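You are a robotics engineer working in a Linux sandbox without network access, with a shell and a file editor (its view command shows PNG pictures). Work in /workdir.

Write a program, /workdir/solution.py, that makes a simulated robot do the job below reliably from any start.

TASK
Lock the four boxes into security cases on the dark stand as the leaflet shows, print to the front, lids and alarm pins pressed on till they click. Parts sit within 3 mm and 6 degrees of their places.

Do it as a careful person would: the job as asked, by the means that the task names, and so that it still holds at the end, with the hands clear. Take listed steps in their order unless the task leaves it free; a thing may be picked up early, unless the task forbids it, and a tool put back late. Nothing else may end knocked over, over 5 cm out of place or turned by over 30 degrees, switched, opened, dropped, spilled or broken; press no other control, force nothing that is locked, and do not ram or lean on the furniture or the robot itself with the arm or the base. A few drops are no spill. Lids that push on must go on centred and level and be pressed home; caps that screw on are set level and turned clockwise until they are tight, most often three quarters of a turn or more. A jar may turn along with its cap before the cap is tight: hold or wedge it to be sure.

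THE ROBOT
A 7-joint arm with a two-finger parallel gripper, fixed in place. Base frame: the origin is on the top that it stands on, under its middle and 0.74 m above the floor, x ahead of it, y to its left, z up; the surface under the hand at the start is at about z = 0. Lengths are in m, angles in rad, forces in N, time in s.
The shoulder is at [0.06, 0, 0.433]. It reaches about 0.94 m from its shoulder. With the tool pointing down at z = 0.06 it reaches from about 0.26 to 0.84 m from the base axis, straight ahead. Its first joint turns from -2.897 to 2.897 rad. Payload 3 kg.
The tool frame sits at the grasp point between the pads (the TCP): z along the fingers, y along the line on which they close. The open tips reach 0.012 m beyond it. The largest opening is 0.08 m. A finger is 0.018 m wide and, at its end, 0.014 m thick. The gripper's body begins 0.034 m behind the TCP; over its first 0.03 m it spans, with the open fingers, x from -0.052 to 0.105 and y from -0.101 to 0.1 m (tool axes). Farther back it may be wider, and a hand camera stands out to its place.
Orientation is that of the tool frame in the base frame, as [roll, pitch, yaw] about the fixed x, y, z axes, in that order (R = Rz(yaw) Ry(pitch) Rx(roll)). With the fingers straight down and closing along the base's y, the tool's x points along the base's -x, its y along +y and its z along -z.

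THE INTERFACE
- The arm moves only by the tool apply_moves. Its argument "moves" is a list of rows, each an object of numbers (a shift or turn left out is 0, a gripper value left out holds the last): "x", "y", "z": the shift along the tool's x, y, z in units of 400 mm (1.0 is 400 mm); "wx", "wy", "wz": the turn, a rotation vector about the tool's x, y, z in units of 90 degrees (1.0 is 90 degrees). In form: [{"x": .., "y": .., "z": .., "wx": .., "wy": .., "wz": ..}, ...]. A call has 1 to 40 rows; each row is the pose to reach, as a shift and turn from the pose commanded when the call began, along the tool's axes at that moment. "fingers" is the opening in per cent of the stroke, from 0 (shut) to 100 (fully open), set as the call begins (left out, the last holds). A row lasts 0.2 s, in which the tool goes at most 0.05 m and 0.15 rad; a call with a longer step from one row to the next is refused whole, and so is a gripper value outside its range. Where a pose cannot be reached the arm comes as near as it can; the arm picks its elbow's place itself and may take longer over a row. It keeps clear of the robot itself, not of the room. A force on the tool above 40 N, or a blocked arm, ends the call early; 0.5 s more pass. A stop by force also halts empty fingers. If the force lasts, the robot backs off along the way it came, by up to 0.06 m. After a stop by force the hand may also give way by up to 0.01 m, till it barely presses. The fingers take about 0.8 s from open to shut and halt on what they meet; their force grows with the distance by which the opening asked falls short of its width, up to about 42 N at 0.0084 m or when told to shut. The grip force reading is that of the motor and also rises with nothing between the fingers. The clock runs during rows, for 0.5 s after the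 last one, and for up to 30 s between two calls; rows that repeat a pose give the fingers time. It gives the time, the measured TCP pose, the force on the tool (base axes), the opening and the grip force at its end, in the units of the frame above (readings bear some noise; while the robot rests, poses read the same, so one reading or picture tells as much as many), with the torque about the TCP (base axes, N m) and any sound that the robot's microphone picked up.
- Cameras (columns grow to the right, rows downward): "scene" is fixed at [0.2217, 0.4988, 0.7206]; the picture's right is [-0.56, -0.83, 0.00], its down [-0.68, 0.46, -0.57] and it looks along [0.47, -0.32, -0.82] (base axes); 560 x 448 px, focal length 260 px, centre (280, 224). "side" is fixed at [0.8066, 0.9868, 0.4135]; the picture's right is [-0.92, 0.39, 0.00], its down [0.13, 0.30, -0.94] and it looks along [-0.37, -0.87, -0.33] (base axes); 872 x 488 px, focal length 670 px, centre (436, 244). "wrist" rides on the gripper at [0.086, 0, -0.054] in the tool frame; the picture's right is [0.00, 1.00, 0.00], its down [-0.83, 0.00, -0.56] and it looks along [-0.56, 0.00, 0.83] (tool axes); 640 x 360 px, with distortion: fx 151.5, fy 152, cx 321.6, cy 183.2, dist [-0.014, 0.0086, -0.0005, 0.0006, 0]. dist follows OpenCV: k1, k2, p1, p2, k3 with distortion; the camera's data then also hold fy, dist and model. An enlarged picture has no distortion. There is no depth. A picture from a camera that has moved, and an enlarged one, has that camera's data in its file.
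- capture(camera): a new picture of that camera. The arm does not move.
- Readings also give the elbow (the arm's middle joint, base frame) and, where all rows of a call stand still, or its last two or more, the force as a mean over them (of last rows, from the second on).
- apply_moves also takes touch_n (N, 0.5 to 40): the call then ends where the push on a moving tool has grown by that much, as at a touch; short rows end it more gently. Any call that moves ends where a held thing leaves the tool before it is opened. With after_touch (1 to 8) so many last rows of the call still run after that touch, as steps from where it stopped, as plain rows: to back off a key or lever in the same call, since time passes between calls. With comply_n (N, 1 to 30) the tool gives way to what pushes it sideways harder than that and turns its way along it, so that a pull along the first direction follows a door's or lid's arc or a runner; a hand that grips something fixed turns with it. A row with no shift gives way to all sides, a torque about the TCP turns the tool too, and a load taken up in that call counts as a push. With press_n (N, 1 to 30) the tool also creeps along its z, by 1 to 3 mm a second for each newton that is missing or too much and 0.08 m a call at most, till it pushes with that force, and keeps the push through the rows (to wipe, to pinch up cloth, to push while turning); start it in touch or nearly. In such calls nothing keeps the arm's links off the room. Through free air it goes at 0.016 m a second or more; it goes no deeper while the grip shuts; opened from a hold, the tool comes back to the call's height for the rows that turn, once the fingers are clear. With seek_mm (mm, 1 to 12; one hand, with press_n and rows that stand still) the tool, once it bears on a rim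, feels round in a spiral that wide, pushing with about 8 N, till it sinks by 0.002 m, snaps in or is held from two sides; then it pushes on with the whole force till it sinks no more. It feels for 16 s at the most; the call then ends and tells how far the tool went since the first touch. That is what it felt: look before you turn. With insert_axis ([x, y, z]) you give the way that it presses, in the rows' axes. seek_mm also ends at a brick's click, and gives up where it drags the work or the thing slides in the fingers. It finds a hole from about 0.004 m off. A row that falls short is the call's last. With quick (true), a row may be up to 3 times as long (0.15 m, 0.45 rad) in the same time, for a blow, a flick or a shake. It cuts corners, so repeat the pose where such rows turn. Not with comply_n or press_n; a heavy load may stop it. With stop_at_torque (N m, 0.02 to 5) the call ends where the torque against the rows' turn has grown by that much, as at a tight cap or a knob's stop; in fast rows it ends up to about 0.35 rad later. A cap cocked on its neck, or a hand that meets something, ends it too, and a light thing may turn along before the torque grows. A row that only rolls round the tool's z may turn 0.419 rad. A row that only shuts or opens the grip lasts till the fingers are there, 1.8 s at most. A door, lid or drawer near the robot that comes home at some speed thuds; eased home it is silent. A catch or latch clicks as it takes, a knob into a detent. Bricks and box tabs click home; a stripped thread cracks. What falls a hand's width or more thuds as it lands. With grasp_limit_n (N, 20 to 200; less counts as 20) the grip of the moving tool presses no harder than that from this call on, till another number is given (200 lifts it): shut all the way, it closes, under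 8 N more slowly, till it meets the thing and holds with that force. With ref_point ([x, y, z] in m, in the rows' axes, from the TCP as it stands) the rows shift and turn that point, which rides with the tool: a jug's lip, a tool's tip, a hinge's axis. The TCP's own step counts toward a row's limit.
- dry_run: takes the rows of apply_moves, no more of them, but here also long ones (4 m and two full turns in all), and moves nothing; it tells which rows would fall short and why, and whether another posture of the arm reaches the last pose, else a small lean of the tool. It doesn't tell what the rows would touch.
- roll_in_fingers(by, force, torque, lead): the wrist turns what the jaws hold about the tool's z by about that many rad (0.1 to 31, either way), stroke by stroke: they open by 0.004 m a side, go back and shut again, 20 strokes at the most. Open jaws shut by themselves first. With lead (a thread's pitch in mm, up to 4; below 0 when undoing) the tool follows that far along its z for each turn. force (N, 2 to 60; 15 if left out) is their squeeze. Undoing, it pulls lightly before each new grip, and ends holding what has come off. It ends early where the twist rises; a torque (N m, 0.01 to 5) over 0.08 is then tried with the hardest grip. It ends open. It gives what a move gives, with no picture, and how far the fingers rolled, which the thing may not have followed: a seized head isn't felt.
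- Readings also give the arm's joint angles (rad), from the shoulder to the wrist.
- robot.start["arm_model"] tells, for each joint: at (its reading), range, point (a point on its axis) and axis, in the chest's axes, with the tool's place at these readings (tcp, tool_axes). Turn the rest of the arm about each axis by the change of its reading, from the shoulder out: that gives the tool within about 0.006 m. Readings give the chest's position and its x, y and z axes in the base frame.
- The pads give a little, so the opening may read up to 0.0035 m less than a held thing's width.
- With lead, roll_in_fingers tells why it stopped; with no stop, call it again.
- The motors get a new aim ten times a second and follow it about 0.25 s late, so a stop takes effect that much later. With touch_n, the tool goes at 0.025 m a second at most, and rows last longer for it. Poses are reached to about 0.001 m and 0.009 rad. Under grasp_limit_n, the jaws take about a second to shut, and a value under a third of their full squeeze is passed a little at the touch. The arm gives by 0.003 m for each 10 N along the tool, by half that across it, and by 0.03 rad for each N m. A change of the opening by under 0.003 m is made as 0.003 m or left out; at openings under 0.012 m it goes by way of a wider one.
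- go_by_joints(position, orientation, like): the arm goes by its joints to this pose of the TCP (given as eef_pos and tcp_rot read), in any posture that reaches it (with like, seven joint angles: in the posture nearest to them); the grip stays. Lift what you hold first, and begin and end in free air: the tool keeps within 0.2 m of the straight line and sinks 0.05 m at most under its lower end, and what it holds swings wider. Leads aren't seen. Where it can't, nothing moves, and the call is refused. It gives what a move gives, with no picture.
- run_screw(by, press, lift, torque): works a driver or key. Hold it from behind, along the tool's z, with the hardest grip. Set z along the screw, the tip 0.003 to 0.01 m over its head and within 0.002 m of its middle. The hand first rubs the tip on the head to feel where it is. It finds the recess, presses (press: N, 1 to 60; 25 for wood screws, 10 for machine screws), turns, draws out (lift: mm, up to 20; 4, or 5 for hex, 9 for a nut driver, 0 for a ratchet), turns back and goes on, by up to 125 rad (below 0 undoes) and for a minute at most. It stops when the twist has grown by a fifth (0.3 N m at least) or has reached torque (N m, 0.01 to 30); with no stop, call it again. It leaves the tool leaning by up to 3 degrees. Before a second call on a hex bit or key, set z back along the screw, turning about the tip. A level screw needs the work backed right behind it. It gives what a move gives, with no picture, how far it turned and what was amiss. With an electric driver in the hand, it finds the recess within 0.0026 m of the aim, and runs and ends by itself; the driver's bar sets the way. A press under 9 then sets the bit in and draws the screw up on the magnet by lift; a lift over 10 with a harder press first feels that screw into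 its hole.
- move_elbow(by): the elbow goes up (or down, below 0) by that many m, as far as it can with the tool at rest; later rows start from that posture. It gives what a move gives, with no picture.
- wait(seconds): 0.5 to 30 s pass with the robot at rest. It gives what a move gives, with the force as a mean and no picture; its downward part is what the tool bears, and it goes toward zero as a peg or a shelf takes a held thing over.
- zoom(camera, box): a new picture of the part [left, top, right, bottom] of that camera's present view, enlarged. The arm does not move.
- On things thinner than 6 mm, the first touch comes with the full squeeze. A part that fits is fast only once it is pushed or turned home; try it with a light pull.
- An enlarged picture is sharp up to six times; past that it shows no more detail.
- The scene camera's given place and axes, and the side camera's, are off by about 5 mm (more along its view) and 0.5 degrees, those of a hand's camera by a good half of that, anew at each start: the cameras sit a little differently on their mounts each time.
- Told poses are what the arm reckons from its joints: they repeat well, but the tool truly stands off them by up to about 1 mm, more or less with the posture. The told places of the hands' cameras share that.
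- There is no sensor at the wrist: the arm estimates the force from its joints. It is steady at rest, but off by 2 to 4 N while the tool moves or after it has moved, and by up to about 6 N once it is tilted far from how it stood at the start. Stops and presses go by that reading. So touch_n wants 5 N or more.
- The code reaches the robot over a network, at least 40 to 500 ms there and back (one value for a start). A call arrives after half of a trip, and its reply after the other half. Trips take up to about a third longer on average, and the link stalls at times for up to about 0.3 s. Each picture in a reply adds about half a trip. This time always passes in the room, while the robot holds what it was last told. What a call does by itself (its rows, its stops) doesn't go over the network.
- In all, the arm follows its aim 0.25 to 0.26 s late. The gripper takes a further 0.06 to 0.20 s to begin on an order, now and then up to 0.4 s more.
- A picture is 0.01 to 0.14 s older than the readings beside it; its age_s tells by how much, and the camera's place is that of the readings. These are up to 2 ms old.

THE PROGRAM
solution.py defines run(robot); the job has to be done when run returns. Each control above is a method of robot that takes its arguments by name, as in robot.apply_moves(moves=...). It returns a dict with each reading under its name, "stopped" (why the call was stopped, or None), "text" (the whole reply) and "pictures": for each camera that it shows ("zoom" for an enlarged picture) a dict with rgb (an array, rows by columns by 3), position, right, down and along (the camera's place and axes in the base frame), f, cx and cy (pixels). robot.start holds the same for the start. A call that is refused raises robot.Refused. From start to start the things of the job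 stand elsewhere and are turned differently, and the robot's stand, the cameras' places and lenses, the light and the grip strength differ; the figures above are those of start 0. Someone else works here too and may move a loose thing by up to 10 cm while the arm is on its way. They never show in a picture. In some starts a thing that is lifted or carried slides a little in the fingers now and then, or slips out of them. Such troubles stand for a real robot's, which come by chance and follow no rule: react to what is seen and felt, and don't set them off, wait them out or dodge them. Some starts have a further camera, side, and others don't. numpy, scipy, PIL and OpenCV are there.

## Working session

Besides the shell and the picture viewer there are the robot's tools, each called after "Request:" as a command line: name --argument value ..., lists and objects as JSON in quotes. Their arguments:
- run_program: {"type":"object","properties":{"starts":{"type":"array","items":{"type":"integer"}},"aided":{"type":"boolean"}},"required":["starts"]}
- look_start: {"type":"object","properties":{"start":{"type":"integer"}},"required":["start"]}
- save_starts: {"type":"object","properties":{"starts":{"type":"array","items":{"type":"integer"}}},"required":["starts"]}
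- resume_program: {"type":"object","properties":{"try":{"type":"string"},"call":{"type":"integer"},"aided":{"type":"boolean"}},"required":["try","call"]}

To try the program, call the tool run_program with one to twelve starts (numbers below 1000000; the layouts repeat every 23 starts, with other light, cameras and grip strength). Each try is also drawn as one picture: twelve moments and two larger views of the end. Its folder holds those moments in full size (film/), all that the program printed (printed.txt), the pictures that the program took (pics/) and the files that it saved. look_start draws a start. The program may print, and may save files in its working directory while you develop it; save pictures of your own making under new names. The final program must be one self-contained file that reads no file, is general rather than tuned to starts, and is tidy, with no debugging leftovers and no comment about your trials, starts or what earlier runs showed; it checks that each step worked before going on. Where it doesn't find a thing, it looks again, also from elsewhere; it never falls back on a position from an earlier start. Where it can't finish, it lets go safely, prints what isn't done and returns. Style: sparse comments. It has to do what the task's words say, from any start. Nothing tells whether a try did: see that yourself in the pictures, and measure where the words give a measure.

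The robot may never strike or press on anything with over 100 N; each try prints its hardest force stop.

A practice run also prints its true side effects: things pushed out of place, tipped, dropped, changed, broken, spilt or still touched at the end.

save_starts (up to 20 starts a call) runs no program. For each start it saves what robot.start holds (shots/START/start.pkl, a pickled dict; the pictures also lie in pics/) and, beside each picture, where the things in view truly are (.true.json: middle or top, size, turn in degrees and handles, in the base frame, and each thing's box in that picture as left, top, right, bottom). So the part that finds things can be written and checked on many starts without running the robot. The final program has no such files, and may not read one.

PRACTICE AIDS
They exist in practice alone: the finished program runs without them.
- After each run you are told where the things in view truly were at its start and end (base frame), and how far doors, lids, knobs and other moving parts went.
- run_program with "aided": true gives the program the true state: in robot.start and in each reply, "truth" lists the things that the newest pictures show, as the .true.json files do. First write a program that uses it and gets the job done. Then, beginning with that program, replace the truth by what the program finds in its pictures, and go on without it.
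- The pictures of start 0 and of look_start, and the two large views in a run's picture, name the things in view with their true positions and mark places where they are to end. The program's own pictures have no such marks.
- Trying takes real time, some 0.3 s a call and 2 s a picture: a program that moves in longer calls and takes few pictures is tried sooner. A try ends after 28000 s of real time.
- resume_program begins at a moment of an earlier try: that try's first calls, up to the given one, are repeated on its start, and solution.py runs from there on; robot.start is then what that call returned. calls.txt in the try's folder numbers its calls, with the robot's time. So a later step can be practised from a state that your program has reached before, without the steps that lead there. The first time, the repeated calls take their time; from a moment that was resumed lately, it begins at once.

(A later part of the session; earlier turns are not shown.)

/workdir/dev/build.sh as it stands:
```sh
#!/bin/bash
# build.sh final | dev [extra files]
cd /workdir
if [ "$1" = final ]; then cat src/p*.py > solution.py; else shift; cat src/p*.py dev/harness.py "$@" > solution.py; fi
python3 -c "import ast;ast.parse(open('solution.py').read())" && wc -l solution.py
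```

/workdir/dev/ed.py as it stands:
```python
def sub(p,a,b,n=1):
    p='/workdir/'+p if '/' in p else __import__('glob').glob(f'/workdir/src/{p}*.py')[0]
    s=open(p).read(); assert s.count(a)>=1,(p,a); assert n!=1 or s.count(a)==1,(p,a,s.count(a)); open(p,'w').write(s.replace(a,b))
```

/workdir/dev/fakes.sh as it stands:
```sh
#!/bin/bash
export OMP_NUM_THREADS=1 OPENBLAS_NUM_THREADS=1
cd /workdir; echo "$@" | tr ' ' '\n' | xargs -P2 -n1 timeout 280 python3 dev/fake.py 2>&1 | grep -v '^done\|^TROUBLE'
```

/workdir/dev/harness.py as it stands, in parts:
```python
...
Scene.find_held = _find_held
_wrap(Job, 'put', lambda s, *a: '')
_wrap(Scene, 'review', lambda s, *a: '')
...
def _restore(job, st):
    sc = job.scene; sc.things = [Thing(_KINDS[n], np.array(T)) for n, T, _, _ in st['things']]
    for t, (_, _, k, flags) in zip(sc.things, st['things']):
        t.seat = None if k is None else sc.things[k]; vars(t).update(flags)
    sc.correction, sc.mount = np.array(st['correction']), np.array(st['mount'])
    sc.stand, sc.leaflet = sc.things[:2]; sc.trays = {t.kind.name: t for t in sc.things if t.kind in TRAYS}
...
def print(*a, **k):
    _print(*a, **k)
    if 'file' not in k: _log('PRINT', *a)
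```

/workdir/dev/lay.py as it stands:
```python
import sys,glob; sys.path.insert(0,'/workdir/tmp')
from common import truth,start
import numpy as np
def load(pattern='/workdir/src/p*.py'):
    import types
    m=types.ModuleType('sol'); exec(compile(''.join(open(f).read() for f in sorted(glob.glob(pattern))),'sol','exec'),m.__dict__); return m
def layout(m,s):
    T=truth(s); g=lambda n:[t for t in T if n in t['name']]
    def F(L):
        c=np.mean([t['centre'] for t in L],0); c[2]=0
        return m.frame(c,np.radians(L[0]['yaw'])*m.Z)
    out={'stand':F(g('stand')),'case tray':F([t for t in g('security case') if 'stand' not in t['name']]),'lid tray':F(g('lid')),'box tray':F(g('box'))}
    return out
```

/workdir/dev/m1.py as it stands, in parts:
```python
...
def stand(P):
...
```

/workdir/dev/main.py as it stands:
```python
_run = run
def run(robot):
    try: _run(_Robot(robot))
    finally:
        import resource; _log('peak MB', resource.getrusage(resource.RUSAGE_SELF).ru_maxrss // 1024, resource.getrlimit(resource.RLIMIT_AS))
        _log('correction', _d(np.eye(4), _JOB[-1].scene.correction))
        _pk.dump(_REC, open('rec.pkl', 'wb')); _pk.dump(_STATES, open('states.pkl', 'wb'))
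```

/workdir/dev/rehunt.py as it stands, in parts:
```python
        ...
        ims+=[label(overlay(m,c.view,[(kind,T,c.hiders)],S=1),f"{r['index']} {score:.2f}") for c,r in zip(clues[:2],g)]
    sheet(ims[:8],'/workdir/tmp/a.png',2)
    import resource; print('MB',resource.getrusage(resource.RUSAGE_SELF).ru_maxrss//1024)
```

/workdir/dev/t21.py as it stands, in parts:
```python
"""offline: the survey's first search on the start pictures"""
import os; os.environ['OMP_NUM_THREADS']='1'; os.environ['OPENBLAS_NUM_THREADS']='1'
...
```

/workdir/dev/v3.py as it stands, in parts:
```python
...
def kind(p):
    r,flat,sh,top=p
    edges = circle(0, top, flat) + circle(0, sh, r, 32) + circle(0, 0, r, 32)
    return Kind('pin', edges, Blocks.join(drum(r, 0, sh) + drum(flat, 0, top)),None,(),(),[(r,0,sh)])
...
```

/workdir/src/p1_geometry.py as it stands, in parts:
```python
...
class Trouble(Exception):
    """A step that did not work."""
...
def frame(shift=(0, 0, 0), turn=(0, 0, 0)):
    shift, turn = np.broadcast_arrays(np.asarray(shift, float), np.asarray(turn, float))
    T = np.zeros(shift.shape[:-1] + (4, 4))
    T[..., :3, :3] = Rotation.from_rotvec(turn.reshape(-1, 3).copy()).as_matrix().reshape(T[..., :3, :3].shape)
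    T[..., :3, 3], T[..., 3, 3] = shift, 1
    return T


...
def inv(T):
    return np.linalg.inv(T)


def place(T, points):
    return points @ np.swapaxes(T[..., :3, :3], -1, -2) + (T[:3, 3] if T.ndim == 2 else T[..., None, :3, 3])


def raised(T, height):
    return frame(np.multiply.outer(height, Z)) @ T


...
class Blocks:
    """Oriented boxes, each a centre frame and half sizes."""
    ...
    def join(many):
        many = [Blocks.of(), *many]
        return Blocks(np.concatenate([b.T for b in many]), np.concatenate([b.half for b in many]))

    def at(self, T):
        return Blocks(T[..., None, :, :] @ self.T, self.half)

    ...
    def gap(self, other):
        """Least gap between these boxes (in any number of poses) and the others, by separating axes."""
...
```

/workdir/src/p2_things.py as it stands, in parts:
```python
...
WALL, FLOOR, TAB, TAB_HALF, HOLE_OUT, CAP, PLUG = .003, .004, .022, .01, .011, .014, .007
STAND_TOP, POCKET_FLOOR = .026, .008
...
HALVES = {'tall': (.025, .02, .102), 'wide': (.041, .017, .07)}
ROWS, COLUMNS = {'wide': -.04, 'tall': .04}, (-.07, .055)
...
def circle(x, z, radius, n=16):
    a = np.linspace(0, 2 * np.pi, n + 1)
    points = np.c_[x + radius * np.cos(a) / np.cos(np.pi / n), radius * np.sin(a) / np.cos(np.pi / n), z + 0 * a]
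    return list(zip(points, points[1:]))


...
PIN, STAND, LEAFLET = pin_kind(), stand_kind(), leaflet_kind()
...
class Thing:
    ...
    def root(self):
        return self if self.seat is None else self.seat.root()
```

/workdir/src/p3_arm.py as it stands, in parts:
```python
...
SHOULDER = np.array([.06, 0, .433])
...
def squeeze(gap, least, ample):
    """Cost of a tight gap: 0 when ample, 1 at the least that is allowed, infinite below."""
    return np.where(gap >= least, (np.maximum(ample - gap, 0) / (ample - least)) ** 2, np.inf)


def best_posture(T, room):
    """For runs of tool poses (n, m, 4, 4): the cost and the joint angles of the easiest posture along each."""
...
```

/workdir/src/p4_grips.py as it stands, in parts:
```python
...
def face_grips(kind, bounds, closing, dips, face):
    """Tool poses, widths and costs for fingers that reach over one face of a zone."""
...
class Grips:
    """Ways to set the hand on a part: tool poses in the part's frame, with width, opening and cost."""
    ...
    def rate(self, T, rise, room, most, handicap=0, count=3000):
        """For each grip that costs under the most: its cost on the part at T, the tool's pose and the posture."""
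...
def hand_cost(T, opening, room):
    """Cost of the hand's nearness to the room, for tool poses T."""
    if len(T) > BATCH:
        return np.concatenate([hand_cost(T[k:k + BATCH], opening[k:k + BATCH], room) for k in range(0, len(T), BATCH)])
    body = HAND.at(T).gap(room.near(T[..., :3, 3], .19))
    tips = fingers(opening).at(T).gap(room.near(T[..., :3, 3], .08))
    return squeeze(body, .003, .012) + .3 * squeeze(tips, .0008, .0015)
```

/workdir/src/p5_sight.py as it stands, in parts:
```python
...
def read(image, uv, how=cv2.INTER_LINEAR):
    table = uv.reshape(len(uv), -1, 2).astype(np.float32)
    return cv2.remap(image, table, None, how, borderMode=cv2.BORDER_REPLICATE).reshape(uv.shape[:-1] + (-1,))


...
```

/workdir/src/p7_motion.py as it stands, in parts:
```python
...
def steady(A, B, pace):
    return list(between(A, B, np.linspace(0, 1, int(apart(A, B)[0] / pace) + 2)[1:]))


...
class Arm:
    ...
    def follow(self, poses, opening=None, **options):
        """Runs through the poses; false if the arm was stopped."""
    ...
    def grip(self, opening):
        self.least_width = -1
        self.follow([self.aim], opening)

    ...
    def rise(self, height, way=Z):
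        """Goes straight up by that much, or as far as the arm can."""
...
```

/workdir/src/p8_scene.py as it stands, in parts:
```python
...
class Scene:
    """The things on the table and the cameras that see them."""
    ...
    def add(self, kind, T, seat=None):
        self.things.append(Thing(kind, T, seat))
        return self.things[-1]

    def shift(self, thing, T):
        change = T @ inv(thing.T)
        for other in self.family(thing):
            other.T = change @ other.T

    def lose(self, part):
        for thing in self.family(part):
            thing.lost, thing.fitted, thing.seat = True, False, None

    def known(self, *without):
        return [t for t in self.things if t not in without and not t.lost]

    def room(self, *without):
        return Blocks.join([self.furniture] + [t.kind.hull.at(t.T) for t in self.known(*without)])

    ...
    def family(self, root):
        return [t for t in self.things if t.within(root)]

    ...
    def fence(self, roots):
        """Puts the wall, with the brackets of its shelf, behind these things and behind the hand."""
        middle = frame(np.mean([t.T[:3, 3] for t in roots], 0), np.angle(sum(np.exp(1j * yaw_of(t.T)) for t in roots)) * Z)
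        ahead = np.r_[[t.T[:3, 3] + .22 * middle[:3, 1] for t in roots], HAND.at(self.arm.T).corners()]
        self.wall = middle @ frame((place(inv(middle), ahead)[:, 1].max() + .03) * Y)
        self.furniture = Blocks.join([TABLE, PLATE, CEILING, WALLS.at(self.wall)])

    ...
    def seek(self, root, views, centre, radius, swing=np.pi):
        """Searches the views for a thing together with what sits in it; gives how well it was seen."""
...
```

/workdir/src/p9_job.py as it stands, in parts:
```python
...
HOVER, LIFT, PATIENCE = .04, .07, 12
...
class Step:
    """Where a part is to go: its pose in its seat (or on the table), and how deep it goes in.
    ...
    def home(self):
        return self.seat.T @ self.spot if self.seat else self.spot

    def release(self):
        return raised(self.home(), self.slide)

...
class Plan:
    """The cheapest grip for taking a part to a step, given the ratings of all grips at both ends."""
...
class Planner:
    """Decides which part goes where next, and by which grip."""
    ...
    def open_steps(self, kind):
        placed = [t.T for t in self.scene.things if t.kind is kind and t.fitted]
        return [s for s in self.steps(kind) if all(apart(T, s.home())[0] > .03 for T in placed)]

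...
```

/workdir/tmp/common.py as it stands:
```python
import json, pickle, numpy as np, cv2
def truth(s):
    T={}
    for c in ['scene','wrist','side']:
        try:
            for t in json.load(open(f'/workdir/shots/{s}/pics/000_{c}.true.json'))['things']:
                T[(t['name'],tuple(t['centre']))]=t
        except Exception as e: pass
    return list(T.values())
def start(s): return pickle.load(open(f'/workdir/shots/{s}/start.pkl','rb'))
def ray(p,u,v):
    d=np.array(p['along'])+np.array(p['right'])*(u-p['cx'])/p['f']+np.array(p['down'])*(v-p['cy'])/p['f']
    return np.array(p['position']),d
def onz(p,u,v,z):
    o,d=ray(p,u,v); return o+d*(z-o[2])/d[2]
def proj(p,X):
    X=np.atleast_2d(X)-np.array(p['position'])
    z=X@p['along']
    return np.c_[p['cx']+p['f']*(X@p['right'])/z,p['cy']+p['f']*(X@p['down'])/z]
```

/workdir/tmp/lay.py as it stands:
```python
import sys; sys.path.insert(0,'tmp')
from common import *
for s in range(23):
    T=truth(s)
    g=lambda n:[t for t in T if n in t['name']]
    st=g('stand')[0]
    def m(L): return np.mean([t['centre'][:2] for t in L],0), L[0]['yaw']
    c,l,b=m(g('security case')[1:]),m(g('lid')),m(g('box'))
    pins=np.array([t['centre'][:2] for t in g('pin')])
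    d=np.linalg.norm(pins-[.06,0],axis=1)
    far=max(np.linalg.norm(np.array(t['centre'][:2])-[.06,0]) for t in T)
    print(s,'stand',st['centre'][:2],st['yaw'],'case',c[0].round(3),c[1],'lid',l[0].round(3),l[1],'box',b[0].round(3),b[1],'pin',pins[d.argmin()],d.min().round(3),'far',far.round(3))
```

Request:
resume_program --try "024_start9" --call 89

```text
start 9: the program ran to its end; ended at 95 s after 18 calls; force stops 0; side effects: none; picture: runs/026_start9/film.png
truly, at the start (base frame, m): security case stand middle [0.275, -0.022, 0.013], turned -143.0 degrees; tall security case middle [0.583, 0.155, 0.055], turned -136.0 degrees; face serum box middle [0.191, -0.269, 0.049], turned -135.0 degrees; tall security case middle [0.494, 0.068, 0.055], turned -136.0 degrees; face serum box middle [0.12, -0.339, 0.049], turned -135.0 degrees; wide security case middle [0.528, 0.213, 0.039], turned -136.0 degrees; whitening strips box middle [0.134, -0.212, 0.033], turned -135.0 degrees; wide security case middle [0.438, 0.125, 0.039], turned -136.0 degrees; whitening strips box middle [0.064, -0.283, 0.033], turned -135.0 degrees; short case lid middle [0.488, -0.12, 0.016], turned -136.0 degrees; alarm pin middle [0.0, -0.255, 0.03], turned -135.0 degrees; short case lid middle [0.398, -0.207, 0.016], turned -136.0 degrees; alarm pin middle [0.035, -0.219, 0.03], turned -135.0 degrees; long case lid middle [0.433, -0.062, 0.016], turned -136.0 degrees; alarm pin middle [0.071, -0.184, 0.03], turned -135.0 degrees; long case lid middle [0.343, -0.149, 0.016], turned -136.0 degrees
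truly, at the end (base frame, m): security case stand middle [0.303, -0.023, 0.013], turned -145.0 degrees; tall security case middle [0.583, 0.155, 0.055], turned -136.0 degrees; face serum box middle [0.191, -0.269, 0.049], turned -135.0 degrees; tall security case middle [0.494, 0.068, 0.055], turned -136.0 degrees; face serum box middle [0.12, -0.339, 0.049], turned -135.0 degrees; wide security case middle [0.528, 0.213, 0.039], turned -136.0 degrees; whitening strips box middle [0.134, -0.212, 0.033], turned -135.0 degrees; wide security case middle [0.438, 0.125, 0.039], turned -136.0 degrees; whitening strips box middle [0.064, -0.283, 0.033], turned -135.0 degrees; short case lid middle [0.489, -0.12, 0.016], turned -136.0 degrees; alarm pin middle [0.0, -0.255, 0.03], turned -135.0 degrees; short case lid middle [0.399, -0.207, 0.016], turned -136.0 degrees; alarm pin middle [0.035, -0.219, 0.03], turned -135.0 degrees; long case lid middle [0.433, -0.062, 0.016], turned -136.0 degrees; alarm pin middle [0.071, -0.184, 0.03], turned -135.0 degrees; long case lid middle [0.343, -0.149, 0.016], turned -136.0 degrees
True
0.0414
0 True [-5.1 -3.2  9.2] [2.6 1.4 0.5] [330.9  21.9  25.5]
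1 True [-1.2 -4.6 -0.4] [2.2 1.6 0.6] [334.5  24.1  25.4]
2 True [-0.5 -4.1 -0.6] [ 1.2 -0.   1.1] [338.7  28.1  24.9]
3 True [-3.1 -7.8  7.3] [ 0.2 -0.2  1.7] [342.9  30.7  24.3]
4 True [-3.  -0.9 -2.2] [ 1.2 -0.4  1.7] [345.2  33.3  24.3]
5 True [-1.8  2.9 -1.3] [ 1.  -0.1  1.9] [348.6  35.3  24.1]
0 True [ 1.9  0.1 -2.2] [ 1.  -0.1  2. ] [351.   32.1  24. ]
1 True [-1.4  3.8 -3.7] [ 1.  -0.5  1.8] [353.3  29.3  24.2]
2 True [-1.7  2.6 -2.5] [ 0.8 -0.9  1.5] [355.9  26.5  24.5]
3 True [-1.8 -0.2 -3. ] [ 0.4 -0.3  1.8] [358.7  22.7  24.2]
4 True [-1.5  2.3 -1.2] [ 1.2 -0.9  2. ] [360.3  20.1  24. ]
```

```bash
cd /workdir/dev && cat > t23.py <<'E'
from lay import *
import pickle,time,itertools
m=load(); np.set_printoptions(precision=2,suppress=True,linewidth=200)
exec(open('harness.py').read().split("_KINDS =")[1].split('_advance =')[0].join(["_KINDS =",""]),m.__dict__)
st=pickle.load(open('/workdir/runs/012_start9/states.pkl','rb')); k=[k for k in sorted(st) if k<403][-1]
class J: pass
j=J(); sc=j.scene=m.Scene.__new__(m.Scene); m._restore(j,st[k])
class A: T=m.frame((.47,.1,.34),np.pi*m.Y)
sc.arm=A; sc.fence([sc.stand,*sc.trays.values()])
pl=m.Planner(sc); S=sc.stand.T.copy()
others=m.Blocks.join([t.kind.hull.at(t.T) for t in [*sc.trays.values(),sc.leaflet]])
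print('gap now',m.STAND.hull.at(S).gap(others))
for dx,dy,a in [(0,0,0),(-.02,0,0),(-.03,0,0),(-.02,.015,0),(-.02,.01,.12),(-.025,.02,.12),(-.02,.025,.15),(0,.025,.15),(-.01,.02,.2),(-.025,.025,.2),(-.025,.01,.3),(-.02,0,.3)]:
    sc.shift(sc.stand,S@m.frame((dx,dy,0),a*m.Z))
    steps=pl.open_steps(m.PIN); step=min(steps,key=lambda s:np.linalg.norm(s.home()[:2,3]-(.06,0)))
    g=pl.grips[m.PIN]; t0=time.time(); c,T,q=g.rate(step.release(),step.entry+.025,sc.room(),np.inf); b=(c+g.cost).argmin()
    print(dx,dy,a,'pin',(step.home()[:2,3]*1e3).round(),'r',round(np.linalg.norm(step.home()[:2,3]-(.06,0))*1e3),'gap',round(m.STAND.hull.at(sc.stand.T).gap(others)*1e3),'cost',round((c+g.cost)[b],2),'n',np.isfinite(c).sum(),'z',T[b,:3,2],q[b],f'{time.time()-t0:.0f}s',flush=True)
E
python3 t23.py
```

```text
gap now 0.022452715863796647
0 0 0 pin [165. -51.] r 117 gap 22 cost inf n 0 z [ 0.67  0.49 -0.56] [0. 0. 0. 0. 0. 0. 0.] 2s
-0.02 0 0 pin [181. -39.] r 127 gap 10 cost 4.25 n 4 z [-0.45 -0.15 -0.88] [-0.02  0.62  0.13  2.66  2.65 -0.38  0.29] 2s
-0.03 0 0 pin [189. -34.] r 133 gap 0 cost 2.71 n 10 z [-0.21  0.29 -0.93] [-0.6   0.54 -0.11  2.75 -2.57 -0.26 -0.35] 3s
-0.02 0.015 0 pin [190. -52.] r 140 gap 5 cost 2.13 n 12 z [-0.23 -0.08 -0.97] [ 0.05  0.46  0.01  2.81  2.59 -0.13  0.29] 3s
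-0.02 0.01 0.12 pin [191. -60.] r 145 gap 15 cost 1.94 n 16 z [-0.1   0.22 -0.97] [-0.84  0.46 -0.03  2.81 -2.54 -0.14 -0.35] 3s
-0.025 0.02 0.12 pin [201. -66.] r 156 gap 12 cost 1.53 n 28 z [-0.1   0.22 -0.97] [-0.79  0.47 -0.06  2.78 -2.51 -0.16 -0.35] 4s
-0.02 0.025 0.15 pin [201. -76.] r 161 gap 10 cost 1.42 n 26 z [-0.11  0.22 -0.97] [-0.76  0.47 -0.1   2.75 -2.55 -0.19 -0.35] 4s
0 0.025 0.15 pin [185. -88.] r 153 gap 13 cost 1.49 n 20 z [-0.07  0.23 -0.97] [-0.94  0.47 -0.07  2.78 -2.54 -0.16 -0.35] 3s
-0.01 0.02 0.2 pin [193. -83.] r 157 gap 11 cost 1.42 n 22 z [-0.08  0.23 -0.97] [-0.87  0.47 -0.08  2.77 -2.53 -0.17 -0.35] 4s
-0.025 0.025 0.2 pin [208. -78.] r 167 gap 4 cost 1.43 n 26 z [-0.12 -0.01 -0.99] [-0.19  0.41  0.01  2.79  2.62 -0.06  0.29] 4s
-0.025 0.01 0.3 pin [205. -76.] r 163 gap 0 cost 1.4 n 22 z [-0.11  0.22 -0.97] [-0.75  0.47 -0.1   2.75 -2.53 -0.2  -0.35] 4s
-0.02 0 0.3 pin [195. -71.] r 152 gap 4 cost 1.53 n 18 z [-0.11  0.22 -0.97] [-0.8   0.47 -0.07  2.77 -2.55 -0.17 -0.35] 3s
```

```bash
cd /workdir && cp -r src bak/src_1800 && cd dev && python3 - <<'E'
from ed import sub
sub('p4','''    def rate(self, T, rise,''','''    @staticmethod
    def sliding():
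        """The fingers in two of the stand's pockets, on the web between them."""
        front, back = ROWS['wide'] + HALVES['wide'][1] + PLAY, ROWS['tall'] - HALVES['tall'][1] - PLAY
        found = [grip for x in COLUMNS for grip in face_grips(STAND, (x, x, front, back, 0, STAND_TOP), Y, (.011,), Z)]
        return Grips(STAND, [grip for grip in found if grip[0][2, 2] < -.95], .01)

    def rate(self, T, rise,''')
sub('p2','STAND_TOP, POCKET_FLOOR = .026, .008','STAND_TOP, POCKET_FLOOR, PLAY = .026, .008, .00075')
sub('p2','''        a, b = HALVES[size][0] + .00275, HALVES[size][1] + .00275
''','''        a, b = np.add(HALVES[size][:2], PLAY + .002)
''')
sub('p9','''    def way_down(self, plan, held, q):''','''    def pull_out(self):
        """If a pin's place is too near the robot's trunk for the hand, a plan that slides the empty stand out a little."""
        scene, stand = self.scene, self.scene.stand
        holes = np.array([(x + HALVES[size][0] + HOLE_OUT, y, 0) for size, y in ROWS.items() for x in COLUMNS])

        def lack(T):
            return (.155 - np.linalg.norm((place(T, holes) - SHOULDER)[..., :2], axis=-1).min(-1)).clip(0)

        if lack(stand.T) < .012 or stand.troubles > 2 or len(scene.family(stand)) > 1:
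            return None
        x, y, turn = np.reshape(np.meshgrid(*[np.linspace(-1, 1, 11)] * 3), (3, -1, 1))
        goals = stand.T @ frame(.03 * (x * X + y * Y), .15 * turn * Z)
        gaps = STAND.hull.at(goals).gap(Blocks.join([t.kind.hull.at(t.T) for t in scene.known(stand)]))
        cost = 300 * lack(goals) + squeeze(gaps, .005, .015) + np.where(x * x + y * y < 1.3, x * x + y * y + turn * turn, np.inf)[:, 0] / 2
        grips, step = Grips.sliding(), Step(STAND, None, goals[cost.argmin()])
        plan = Plan(stand, step, grips, *[grips.rate(T, HOVER, scene.room(stand), np.inf) for T in (stand.T, step.home())])
        return plan if np.isfinite(cost.min() + plan.cost) else None

    def way_down(self, plan, held, q):''')
sub('p9','''    def pick(self, plan):
        arm, part = self.arm, plan.part
''','''    def grasp(self, plan):
        """Shuts the fingers on a thing; false, with the hand drawn back, if they miss it."""
        arm, part = self.arm, plan.part
''')
sub('p9','''            if -.004 < arm.width - plan.width < .003:
                self.held, arm.least_width = inv(plan.grip), max(plan.width - .006, plan.width / 3)
                part.seat, self.snags = None, 0
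                return
            arm.grip(plan.opening)
        arm.rise(.03, way)
        self.scene.lose(part)
        raise Trouble(f'the fingers missed the {part.kind.name}')
''','''            if -.004 < arm.width - plan.width < .003:
                return True
            arm.grip(plan.opening)
        arm.rise(.03, way)
        return False

    def pick(self, plan):
        if not self.grasp(plan):
            self.scene.lose(plan.part)
            raise Trouble(f'the fingers missed the {plan.part.kind.name}')
        self.held, self.arm.least_width = inv(plan.grip), max(plan.width - .006, plan.width / 3)
        plan.part.seat, self.snags = None, 0

    def slide(self, plan):
        """Draws the stand over the table; where it ends is seen afterwards."""
        arm, stand = self.arm, plan.part
        self.plan, self.doubt = plan, True
        stand.troubles += 1
        if self.grasp(plan):
            if arm.follow(steady(arm.aim, plan.step.home() @ plan.grip, .0015)):
                stand.T = plan.step.home()
            arm.grip(plan.opening)
''')
sub('p9','''        elif steps := next((s for kind''','''        elif plan := planner.pull_out():
            self.slide(plan)
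        elif steps := next((s for kind''')
E
cd .. && sed -i "s/^_wrap(Job, 'put'/_wrap(Job, 'slide', lambda s, p: f'{_d(p.part.T, p.step.home())} cost {p.cost:.2f}')\n_wrap(Job, 'put'/" dev/harness.py && python3 - <<'E'
s=open('/workdir/dev/fake.py').read()
s=s.replace("def seek(self,root,*a): self.shift(root,LL[root.kind.name]); return 1","def seek(self,root,*a):\n        if not root.troubles: self.shift(root,LL[root.kind.name])\n        return 1")
open('/workdir/dev/fake.py','w').write(s)
E
dev/build.sh dev dev/main.py; dev/fakes.sh 9 1044; grep -A8 "^slide" /tmp/fk/log9.txt | cut -c1-160; grep PRINT /tmp/fk/log9.txt
```

```text
1937 solution.py
PRINT All four boxes are locked in their cases.
```

```bash
cd /workdir && ls -la /tmp/fk/log9.txt; for d in $(ls -dt /tmp/fk[0-9]* | head -2); do echo $d; grep -A8 "^slide" $d/log.txt | cut -c1-160; grep "^pick\|PRINT\|cpu" $d/log.txt | cut -c1-110 | tail -50; break; done
```

```text
-rw-r--r-- 1 agent agent 28240 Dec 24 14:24 /tmp/fk/log9.txt
/tmp/fk8333
slide [-12.  24.   0.   0.   0. 120.] cost 2.07
  #12 t19 swing [330.  21.  69.] [ 0.3  0.5 -0.2  2.9 -0.3  0.1 -0.2] dq 0.0 w80.0
  see[8] stand 1.00 [ 0.  0.  0.  0.  0. -0.] f152 [275. -22.   0.] -143.0
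  #14 t21 n2 z48.8 o52  [ 0.  0.  0. -0.  0.  0.] F [0. 0. 0.] w51.5
  #15 t22 n5 z28.8   [ 0. -0.  0. -0.  0.  0.] F [0. 0. 0.] w51.5 9
  #16 t23 n1 z28.8 o0  [ 0. -0.  0. -0.  0.  0.] F [0. 0. 0.] w39.5
  #17 t27 n13 z28.8   [ 0. -0.  0. -0.  0. -0.] F [0. 0. 0.] w39.5
  #18 t28 n1 z28.8 o52  [ 0.  0.  0. -0.  0. -0.] F [0. 0. 0.] w51.5
== advance after call 18
  (review cpu 2.2)
pick wide case cost 1.07 tcp [-24.   0.  69.] x [ 0.66 -0.    0.75]
pick wide case cost 0.95 tcp [-32.   0.  72.] x [0.93 0.   0.36]
pick wide lid cost 1.19 tcp [52. -0. 14.] x [ 1. -0.  0.] ASIDE up [0. 0. 1.] at [458. 138.  23.]
pick wide lid cost 0.47 tcp [ 8.  0. 15.] x [ 0.99 -0.    0.12] ASIDE up [0. 0. 1.] at [501. 179.  23.]
pick tall case cost 0.68 tcp [ -8.   0. 101.] x [0.88 0.   0.47]
  (put cpu 4.9)
pick tall case cost 0.12 tcp [ -0.  -0. 100.] x [ 0.97 -0.    0.24]
  (pick cpu 5.2)
pick tall box cost 0.97 tcp [ 0. -7. 92.] x [-0.   -0.88  0.47]
  (put cpu 8.5)
pick tall box cost 0.78 tcp [ 0.  0. 91.] x [-0.   -0.93  0.36]
  (pick cpu 2.7)
  (put cpu 6.1)
pick wide box cost 2.51 tcp [-28.  -0.  58.] x [-0.99  0.   -0.12]
  (pick cpu 3.4)
pick wide box cost 1.81 tcp [27.  0. 58.] x [ 0.99 -0.   -0.12]
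pick wide lid cost 1.25 tcp [-24.   0.  15.] x [ 0.99 -0.    0.12]
  (put cpu 3.1)
pick wide lid cost 0.27 tcp [-8.  0. 16.] x [0.93 0.   0.36]
pick tall lid cost 1.51 tcp [11.  0. 15.] x [-0.   -0.99 -0.12]
pick tall lid cost 1.11 tcp [11.  0. 15.] x [-0.   -0.99  0.12]
pick pin cost 1.11 tcp [ 0.  0. 16.] x [-0.76 -0.55  0.36]
pick pin cost 1.06 tcp [ 0.  0. 17.] x [-0.37 -0.73  0.57]
  (pick cpu 6.1)
pick pin cost 0.49 tcp [ 0.  0. 17.] x [-0.58 -0.58  0.57]
```

```bash
cd /workdir && tail -12 /tmp/fk8333/log.txt | cut -c1-140; uptime; ps aux --sort=-%cpu | head -4 | cut -c1-150
```

```text
  #274 t447 swing [ 261. -126.  207.] [ 1.4  0.9 -1.5  2.8  0.7  1.2 -0.9] dq 0.0 w18.8
  see[55] stand 1.00 [0. 0. 0. 0. 0. 0.] f152 [299.  -33.9   0. ] -136.1
  see[55] tall lid 1.00 [-0. -0.  0.  0.  0.  0.] f152 [ 287.1 -100.9  110. ] -136.1
  #276 EXTRA None ['heard: snap']
  #276 t449 n2 z188.5   [ 0.  0.  0.  0.  0. -0.] F [0. 0. 0.] w18.8
  #277 t451 n8 z168.5   [-0.  0.  0.  0.  0. -0.] F [0. 0. 0.] w18.8 8
  #278 t453 n6 z143.0   [-0.  0. -0.  0.  0. -0.] F [0. 0. 0.] w18.8 16
  #279 t454 n1 z142.0   [-0.  0. -0.  0.  0. -0.] F [0. 0. 0.] w18.8
  #280 t455 n1 z142.0 o31  [-0.  0. -0.  0.  0. -0.] F [0. 0. 0.] w30.8
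  #281 t457 n3 z182.0   [-0.  0. -0.  0.  0. -0.] F [0. 0. 0.] w30.8
== advance after call 281
pick pin cost 0.49 tcp [ 0.  0. 17.] x [-0.58 -0.58  0.57]
 18:14:06 up  7:32,  0 users,  load average: 1.62, 1.39, 1.07
USER       PID %CPU %MEM    VSZ   RSS TTY      STAT START   TIME COMMAND
root         1  0.3  0.3  66104 14052 ?        S<Ll 10:42   1:48 /process_api --firecracker-init --addr 0.0.0.0:2024 --max-ws-buffer-size 32768 --bloc
root      6090  0.3  0.0      0     0 ?        I    16:10   0:22 [kdamond.0]
```

Request:
run_program --starts '[32,55,63,1052]'

```text
start 32: the program ran to its end; ended at 1014 s after 393 calls; force stops 0; side effects: none; picture: runs/027_start32/film.png
truly, at the start (base frame, m): security case stand middle [0.275, -0.022, 0.013], turned -143.0 degrees; tall security case middle [0.583, 0.155, 0.055], turned -136.0 degrees; face serum box middle [0.191, -0.269, 0.049], turned -135.0 degrees; tall security case middle [0.494, 0.068, 0.055], turned -136.0 degrees; face serum box middle [0.12, -0.339, 0.049], turned -135.0 degrees; wide security case middle [0.528, 0.213, 0.039], turned -136.0 degrees; whitening strips box middle [0.134, -0.212, 0.033], turned -135.0 degrees; wide security case middle [0.438, 0.125, 0.039], turned -136.0 degrees; whitening strips box middle [0.064, -0.283, 0.033], turned -135.0 degrees; short case lid middle [0.488, -0.12, 0.016], turned -136.0 degrees; alarm pin middle [0.0, -0.255, 0.03], turned -135.0 degrees; short case lid middle [0.398, -0.207, 0.016], turned -136.0 degrees; alarm pin middle [0.035, -0.219, 0.03], turned -135.0 degrees; long case lid middle [0.433, -0.062, 0.016], turned -136.0 degrees; alarm pin middle [0.071, -0.184, 0.03], turned -135.0 degrees; long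 case lid middle [0.343, -0.149, 0.016], turned -136.0 degrees
truly, at the end (base frame, m): security case stand middle [0.294, -0.031, 0.013], turned -140.0 degrees; tall security case middle [0.268, -0.104, 0.059], turned -140.0 degrees; face serum box middle [0.277, -0.099, 0.057], turned -140.0 degrees; tall security case middle [0.365, -0.023, 0.059], turned -140.0 degrees; face serum box middle [0.373, -0.015, 0.057], turned -140.0 degrees; wide security case middle [0.218, -0.043, 0.043], turned -141.0 degrees; whitening strips box middle [0.322, 0.045, 0.041], turned -140.0 degrees; wide security case middle [0.314, 0.037, 0.043], turned -140.0 degrees; whitening strips box middle [0.227, -0.035, 0.041], turned -141.0 degrees; short case lid middle [0.268, -0.104, 0.114], turned -141.0 degrees; alarm pin middle [0.283, 0.011, 0.085], turned 62.0 degrees; short case lid middle [0.365, -0.023, 0.114], turned -140.0 degrees; alarm pin middle [0.346, -0.039, 0.117], turned -51.0 degrees; long case lid middle [0.218, -0.043, 0.082], turned -140.0 degrees; alarm pin middle [0.249, -0.12, 0.116], turned -69.0 degrees; long case lid middle [0.314, 0.037, 0.082], turned -140.0 degrees
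the part slipped out of the fingers
no grip on the pin
no grip on the pin
no grip on the pin
no grip on the pin
Not in place: 1 x pin.

start 55: the program ran to its end; ended at 965 s after 380 calls; force stops 0; side effects: none; picture: runs/027_start55/film.png
truly, at the start (base frame, m): security case stand middle [0.275, -0.022, 0.013], turned -143.0 degrees; tall security case middle [0.583, 0.155, 0.055], turned -136.0 degrees; face serum box middle [0.191, -0.269, 0.049], turned -135.0 degrees; tall security case middle [0.494, 0.068, 0.055], turned -136.0 degrees; face serum box middle [0.12, -0.339, 0.049], turned -135.0 degrees; wide security case middle [0.528, 0.213, 0.039], turned -136.0 degrees; whitening strips box middle [0.134, -0.212, 0.033], turned -135.0 degrees; wide security case middle [0.438, 0.125, 0.039], turned -136.0 degrees; whitening strips box middle [0.064, -0.283, 0.033], turned -135.0 degrees; short case lid middle [0.488, -0.12, 0.016], turned -136.0 degrees; alarm pin middle [0.0, -0.255, 0.03], turned -135.0 degrees; short case lid middle [0.398, -0.207, 0.016], turned -136.0 degrees; alarm pin middle [0.035, -0.219, 0.03], turned -135.0 degrees; long case lid middle [0.433, -0.062, 0.016], turned -136.0 degrees; alarm pin middle [0.071, -0.184, 0.03], turned -135.0 degrees; long case lid middle [0.343, -0.149, 0.016], turned -136.0 degrees
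truly, at the end (base frame, m): security case stand middle [0.3, -0.025, 0.013], turned -140.0 degrees; tall security case middle [0.276, -0.098, 0.059], turned -140.0 degrees; face serum box middle [0.284, -0.091, 0.057], turned -140.0 degrees; tall security case middle [0.371, -0.018, 0.059], turned -140.0 degrees; face serum box middle [0.38, -0.01, 0.057], turned -141.0 degrees; wide security case middle [0.224, -0.036, 0.043], turned -140.0 degrees; whitening strips box middle [0.327, 0.051, 0.041], turned -139.0 degrees; wide security case middle [0.319, 0.044, 0.043], turned -139.0 degrees; whitening strips box middle [0.232, -0.03, 0.041], turned -141.0 degrees; short case lid middle [0.276, -0.098, 0.114], turned -140.0 degrees; alarm pin middle [0.288, 0.017, 0.085], turned 77.0 degrees; short case lid middle [0.371, -0.018, 0.114], turned -140.0 degrees; alarm pin middle [0.352, -0.034, 0.117], turned -50.0 degrees; long case lid middle [0.224, -0.036, 0.082], turned -141.0 degrees; alarm pin middle [0.257, -0.114, 0.116], turned -68.0 degrees; long case lid middle [0.319, 0.044, 0.082], turned -139.0 degrees
no grip on the pin
no grip on the pin
no grip on the pin
no grip on the pin
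Not in place: 1 x pin.

start 63: the program ran to its end; ended at 558 s after 291 calls; force stops 0; side effects: none; picture: runs/027_start63/film.png
truly, at the start (base frame, m): security case stand middle [0.207, 0.476, 0.013], turned -88.0 degrees; tall security case middle [0.288, 0.819, 0.055], turned -86.0 degrees; face serum box middle [0.325, 0.245, 0.049], turned -90.0 degrees; tall security case middle [0.297, 0.694, 0.055], turned -86.0 degrees; face serum box middle [0.325, 0.145, 0.049], turned -90.0 degrees; wide security case middle [0.208, 0.813, 0.039], turned -86.0 degrees; whitening strips box middle [0.245, 0.245, 0.033], turned -90.0 degrees; wide security case middle [0.217, 0.688, 0.039], turned -86.0 degrees; whitening strips box middle [0.245, 0.145, 0.033], turned -90.0 degrees; short case lid middle [0.414, 0.512, 0.016], turned -87.0 degrees; alarm pin middle [0.18, 0.12, 0.03], turned -90.0 degrees; short case lid middle [0.42, 0.387, 0.016], turned -87.0 degrees; alarm pin middle [0.18, 0.17, 0.03], turned -90.0 degrees; long case lid middle [0.334, 0.508, 0.016], turned -87.0 degrees; alarm pin middle [0.18, 0.22, 0.03], turned -90.0 degrees; long case lid middle [0.341, 0.383, 0.016], turned -87.0 degrees
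truly, at the end (base frame, m): security case stand middle [0.207, 0.476, 0.013], turned -88.0 degrees; tall security case middle [0.246, 0.536, 0.059], turned -88.0 degrees; face serum box middle [0.249, 0.422, 0.057], turned -88.0 degrees; tall security case middle [0.25, 0.411, 0.059], turned -88.0 degrees; face serum box middle [0.244, 0.548, 0.057], turned -87.0 degrees; wide security case middle [0.166, 0.533, 0.043], turned -88.0 degrees; whitening strips box middle [0.169, 0.42, 0.041], turned -88.0 degrees; wide security case middle [0.169, 0.408, 0.043], turned -88.0 degrees; whitening strips box middle [0.165, 0.544, 0.041], turned -89.0 degrees; short case lid middle [0.25, 0.411, 0.114], turned -88.0 degrees; alarm pin middle [0.251, 0.386, 0.117], turned -48.0 degrees; short case lid middle [0.246, 0.536, 0.114], turned -88.0 degrees; alarm pin middle [0.247, 0.511, 0.117], turned -28.0 degrees; long case lid middle [0.169, 0.408, 0.082], turned -88.0 degrees; alarm pin middle [0.167, 0.492, 0.084], turned 12.0 degrees; long case lid middle [0.166, 0.533, 0.082], turned -88.0 degrees
All four boxes are locked in their cases.

start 1052: the program ran to its end; ended at 576 s after 293 calls; force stops 0; side effects: none; picture: runs/027_start1052/film.png
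truly, at the start (base frame, m): security case stand middle [0.207, 0.476, 0.013], turned -88.0 degrees; tall security case middle [0.288, 0.819, 0.055], turned -86.0 degrees; face serum box middle [0.325, 0.245, 0.049], turned -90.0 degrees; tall security case middle [0.297, 0.694, 0.055], turned -86.0 degrees; face serum box middle [0.325, 0.145, 0.049], turned -90.0 degrees; wide security case middle [0.208, 0.813, 0.039], turned -86.0 degrees; whitening strips box middle [0.245, 0.245, 0.033], turned -90.0 degrees; wide security case middle [0.217, 0.688, 0.039], turned -86.0 degrees; whitening strips box middle [0.245, 0.145, 0.033], turned -90.0 degrees; short case lid middle [0.414, 0.512, 0.016], turned -87.0 degrees; alarm pin middle [0.18, 0.12, 0.03], turned -90.0 degrees; short case lid middle [0.42, 0.387, 0.016], turned -87.0 degrees; alarm pin middle [0.18, 0.17, 0.03], turned -90.0 degrees; long case lid middle [0.334, 0.508, 0.016], turned -87.0 degrees; alarm pin middle [0.18, 0.22, 0.03], turned -90.0 degrees; long case lid middle [0.341, 0.383, 0.016], turned -87.0 degrees
truly, at the end (base frame, m): security case stand middle [0.207, 0.476, 0.013], turned -88.0 degrees; tall security case middle [0.246, 0.537, 0.059], turned -88.0 degrees; face serum box middle [0.25, 0.423, 0.057], turned -88.0 degrees; tall security case middle [0.25, 0.411, 0.059], turned -88.0 degrees; face serum box middle [0.245, 0.548, 0.057], turned -88.0 degrees; wide security case middle [0.166, 0.533, 0.043], turned -88.0 degrees; whitening strips box middle [0.169, 0.42, 0.041], turned -89.0 degrees; wide security case middle [0.169, 0.409, 0.043], turned -88.0 degrees; whitening strips box middle [0.164, 0.545, 0.041], turned -88.0 degrees; short case lid middle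 [0.25, 0.411, 0.114], turned -88.0 degrees; alarm pin middle [0.251, 0.386, 0.117], turned -48.0 degrees; short case lid middle [0.246, 0.537, 0.114], turned -88.0 degrees; alarm pin middle [0.247, 0.512, 0.117], turned -48.0 degrees; long case lid middle [0.169, 0.409, 0.082], turned -88.0 degrees; alarm pin middle [0.167, 0.492, 0.084], turned 12.0 degrees; long case lid middle [0.166, 0.533, 0.082], turned -88.0 degrees
All four boxes are locked in their cases.
```

```bash
cd /workdir && grep -A14 "^slide" runs/027_start55/log.txt | cut -c1-150; grep "^pick pin\|^regrasp" runs/027_start55/log.txt; cd dev; cat > t24.py <<'E'
from lay import *
import pickle,time,itertools
m=load(); np.set_printoptions(precision=2,suppress=True,linewidth=200)
exec(open('harness.py').read().split("_KINDS =")[1].split('_advance =')[0].join(["_KINDS =",""]),m.__dict__)
st=pickle.load(open(f'/workdir/runs/{sys.argv[1]}/states.pkl','rb')); k=sorted(st)[-2]
class J: pass
j=J(); sc=j.scene=m.Scene.__new__(m.Scene); m._restore(j,st[k])
class A: T=m.frame((.47,.1,.34),np.pi*m.Y)
sc.arm=A; sc.fence([sc.stand,*sc.trays.values()])
pl=m.Planner(sc); g=pl.grips[m.PIN]
pin=[t for t in sc.things if t.kind is m.PIN and not t.fitted][0]; step=pl.open_steps(m.PIN)[0]
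print('pin',pin.T[:3,3]*1e3,'place',step.home()[:3,3]*1e3)
for name,T,rise,room in (('take',pin.T,m.LIFT,sc.room(pin)),('put',step.release(),step.entry+.025,sc.room())):
    c,TT,q=g.rate(T,rise,room,np.inf); print(name,np.isfinite(c).sum())
    for b in np.argsort(c+g.cost)[:min(8,np.isfinite(c).sum())]: print('  ',b,round(c[b]+g.cost[b],2),'grip z',g.T[b,:3,2],g.T[b,:3,3]*1e3,'z',TT[b,:3,2],q[b])
tools=((pin.T@m.frame(turn=np.outer(np.arange(72),2*np.pi/72*m.Z)))[None]@g.T[:,None]); gi=np.repeat(np.arange(len(g.T)),72); tools=tools.reshape(-1,4,4)
room=sc.room(pin); hc=m.hand_cost(tools,g.opening[gi],room); ok=np.isfinite(hc); print('hand ok',ok.sum())
tools,gi=tools[ok],gi[ok]
for rise in (0,.025,.035,.05,.07):
    h=np.isfinite(m.hand_cost(m.raised(tools,rise),g.opening[gi],room)); c,q=m.best_posture(m.raised(tools[:,None],np.array([0,rise])),room)
    print(rise,'hand',h.sum(),'arm',np.isfinite(c).sum(),'both',(h&np.isfinite(c)).sum())
    for b in np.argsort(np.where(h,c,np.inf))[:3]:
        if h[b] and np.isfinite(c[b]): print('     ',round(c[b],2),'z',tools[b,:3,2],'x',tools[b,:3,0],q[b,0])
E
python3 t24.py 027_start55
```

```text
slide [-12.  24.   0.  -0.   0. 120.] cost 2.07
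  #20 t64 swing [331.  21.  69.] [ 0.3  0.5 -0.2  2.8 -0.3  0.1 -0.2] dq 0.01 w79.9
  see[14] stand 0.84 [ 1.5  0.4 -1.1  0.7 -0.6 -1.1] f196 [275.2 -23.1  -1.1] -143.5
  #22 t66 n2 z47.7 o52  [-0.2 -0.4 -0.3  2.9 -0.3  3.2] F [-2. -0.  1.] w52.0
  #23 t67 n4 z27.7   [-0.2 -0.5 -0.3  2.9 -0.3  3.2] F [ 0. -0.  2.] w52.0 9
  #24 t69 n1 z27.7 o0  [-0.3 -0.3 -0.2  4.1 -1.9  3.2] F [-0.  1.  2.] w41.2
  #25 t73 n14 z28.8   [ -3.   -0.1  -1.1  -2.    7.3 -26.4] F [-8.  1. -3.] w42.7
  #26 t74 n1 z28.8 o52  [ -2.2   0.2  -1.   -2.7   5.2 -26. ] F [-2.  0.  1.] w51.5
== advance after call 26
  #27 t77 n8 z179.9   [-0.2 -0.3  0.4  1.4  0.8  1. ] F [-2.  1. -0.] w51.5
review 
  #28 t82 swing [ 392. -113.  359.] [-0.3 -0.2 -0.1  2.4  0.1  1.4  0.1] dq 0.02 w51.5
  see[15] stand 0.88 [-1.3 -0.6 -0.9 -0.5  1.4 13.2] f530 [292.7 -28.7  -0.9] -142.3
  see[15] stand 0.22 [  3.3  -7.3  -0.5  -0.2  -0.1 -66.6] f530 [296.3 -44.1  -0.5] -131.9
  see[16] leaflet 0.25 [  8.5 -10.3   0.8   0.5   0.3 -74.8] f264 [ 324.3 -194.     0.8] -123.2
--
slide [-12.   6.   0.  -0.   0.  90.] cost 2.03
  #34 t90 swing [347.  15.  68.] [ 0.2  0.5 -0.   2.9  0.4 -0.1 -0.8] dq 0.05 w51.5
  see[20] stand 0.84 [ 1.   0.2 -1.3  0.3 -0.5 -0.8] f163 [292.1 -29.5  -1.3] -142.3
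  #36 t92 n2 z46.6 o52  [-0.6 -0.  -0.1  3.4  1.9  1.6] F [ 0. -1.  1.] w51.5
  #37 t94 n5 z26.6   [-0.2  0.1 -0.3  3.4  1.9  1.6] F [-1. -0.  2.] w51.5 9
  #38 t96 n1 z26.6 o0  [-0.1 -0.1 -0.2  1.9  0.6  3.9] F [-1.  0.  2.] w41.2
  #39 t99 n9 z28.0   [ -2.9  -1.2  -1.7  -5.7   4.  -27.6] F [-6. -2.  0.] w41.6
  #40 t100 n1 z28.0 o52  [ -2.8  -1.1  -1.7  -5.8   4.  -23.6] F [-1. -0.  0.] w51.5
== advance after call 40
  #41 t103 n8 z179.8   [-0.  -0.5  0.1 -5.2  0.4  0.7] F [-1.  1. -2.] w51.5
review 
  #42 t108 swing [ 392. -113.  359.] [-0.3 -0.2 -0.1  2.4  0.1  1.4  0.1] dq 0.01 w51.5
  see[21] stand 0.88 [ -0.2  -2.   -0.8  -0.8   0.2 -21.2] f529 [300.7 -24.5  -0.8] -139.8
  see[22] leaflet 0.28 [  3.5 -10.8   0.1   1.2   1.  -65.4] f268 [ 321.6 -196.9    0.1] -122.7
  see[22] leaflet 0.95 [ -4.8  -0.6   0.7  -1.7  -1.  -22.7] f268 [ 371.7 -315.1    0.7] -134.0
pick pin cost 1.07 tcp [ 0. -0. 16.] x [-0.76 -0.55  0.36]
pick pin cost 1.07 tcp [ 0.  0. 17.] x [-0.37 -0.73  0.57]
pick pin cost 0.50 tcp [-0.  0. 17.] x [-0.58 -0.58  0.57]
regrasp pin direct None
regrasp pin direct None
regrasp pin direct None
regrasp pin direct None
pin [ 105.71 -148.43   36.83] place [191.67 -61.99  92.  ]
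take 0
put 16
   20 1.86 grip z [ 0.24  0.   -0.97] [ 0.    0.   15.82] z [-0.24 -0.05 -0.97] [-0.07  0.46  0.03  2.79  2.6  -0.15  0.29]
   46 1.86 grip z [-0.24 -0.   -0.97] [ 0.    0.   15.82] z [-0.24 -0.05 -0.97] [-0.07  0.46  0.03  2.79  2.6  -0.15  0.29]
   22 2.37 grip z [ 0.36  0.   -0.93] [ 0.    0.   16.43] z [-0.18  0.31 -0.93] [-0.67  0.54 -0.16  2.7  -2.58 -0.3  -0.35]
   44 2.37 grip z [-0.36 -0.   -0.93] [ 0.    0.   16.43] z [-0.18  0.31 -0.93] [-0.67  0.54 -0.16  2.7  -2.58 -0.3  -0.35]
   48 2.58 grip z [-0.12 -0.   -0.99] [ 0.    0.   15.01] z [-0.06  0.1  -0.99] [-0.84  0.4   0.07  2.85 -2.69 -0.01 -0.19]
   18 2.58 grip z [ 0.12  0.   -0.99] [ 0.    0.   15.01] z [-0.06  0.1  -0.99] [-0.84  0.4   0.07  2.85 -2.69 -0.01 -0.19]
   56 2.77 grip z [ 0.36  0.   -0.93] [ 0.    0.   16.43] z [-0.13  0.33 -0.93] [-1.29  0.62  0.74  2.75  2.4  -0.29 -1.79]
   10 2.77 grip z [-0.36 -0.   -0.93] [ 0.    0.   16.43] z [-0.13  0.33 -0.93] [-1.29  0.62  0.74  2.75  2.4  -0.29 -1.79]
hand ok 0Traceback (most recent call last):
  File "/workdir/dev/t24.py", line 20, in <module>
    h=np.isfinite(m.hand_cost(m.raised(tools,rise),g.opening[gi],room)); c,q=m.best_posture(m.raised(tools[:,None],np.array([0,rise])),room)
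                  ~~~~~~~~~~~^^^^^^^^^^^^^^^^^^^^^^^^^^^^^^^^^^^^^^^^^
  File "sol", line 523, in hand_cost
  File "sol", line 97, in near
    return umr_minimum(a, axis, None, out, keepdims, initial, where)
ValueError: zero-size array to reduction operation minimum which has no identity
```

```bash
cd /workdir && python3 - <<'E'
import sys; sys.path.insert(0,'dev')
from lay import *
import cv2,os
from common import proj
ims=[]
S=[(start(int(d))['pictures']['side']['position'][2],int(d)) for d in os.listdir('shots')]
for _,s in sorted(S)[:14]:
    p=start(s)['pictures']['side']; c=proj(p,[0,0,.04])[0]
    if not(60<c[0]<800 and 40<c[1]<440): continue
    K=3; im=cv2.resize((255*(p['rgb']/255.)**.5).astype(np.uint8),None,fx=K,fy=K,interpolation=cv2.INTER_CUBIC)
    a=np.linspace(0,6.283,40)
    for r,col in ((.1,(255,0,0)),(.13,(0,255,0))):
        for u in proj(p,np.c_[r*np.cos(a),r*np.sin(a),0*a]): cv2.circle(im,tuple(map(int,u*K)),1,col,-1)
    for z in (.07,.1):
        P=(proj(p,np.array([(-.2,-.125,z),(.14,-.125,z),(.14,.22,z),(-.2,.22,z)]))*K).astype(np.int32)
        for u in P: cv2.circle(im,tuple(map(int,u)),4,(255,255,0),1)
    x0,y0=int(np.clip(c[0]*K-400,0,im.shape[1]-800)),int(np.clip(c[1]*K-160,0,im.shape[0]-320)); im=im[y0:y0+320,x0:x0+800].copy(); cv2.putText(im,str(s),(5,20),0,.7,(255,255,0),2); ims.append(im)
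ims=ims[:4]; cv2.imwrite('tmp/a.png',np.vstack([np.hstack(ims[:2]),np.hstack(ims[2:4])])[...,::-1])
E
```

```text
(no output)
```

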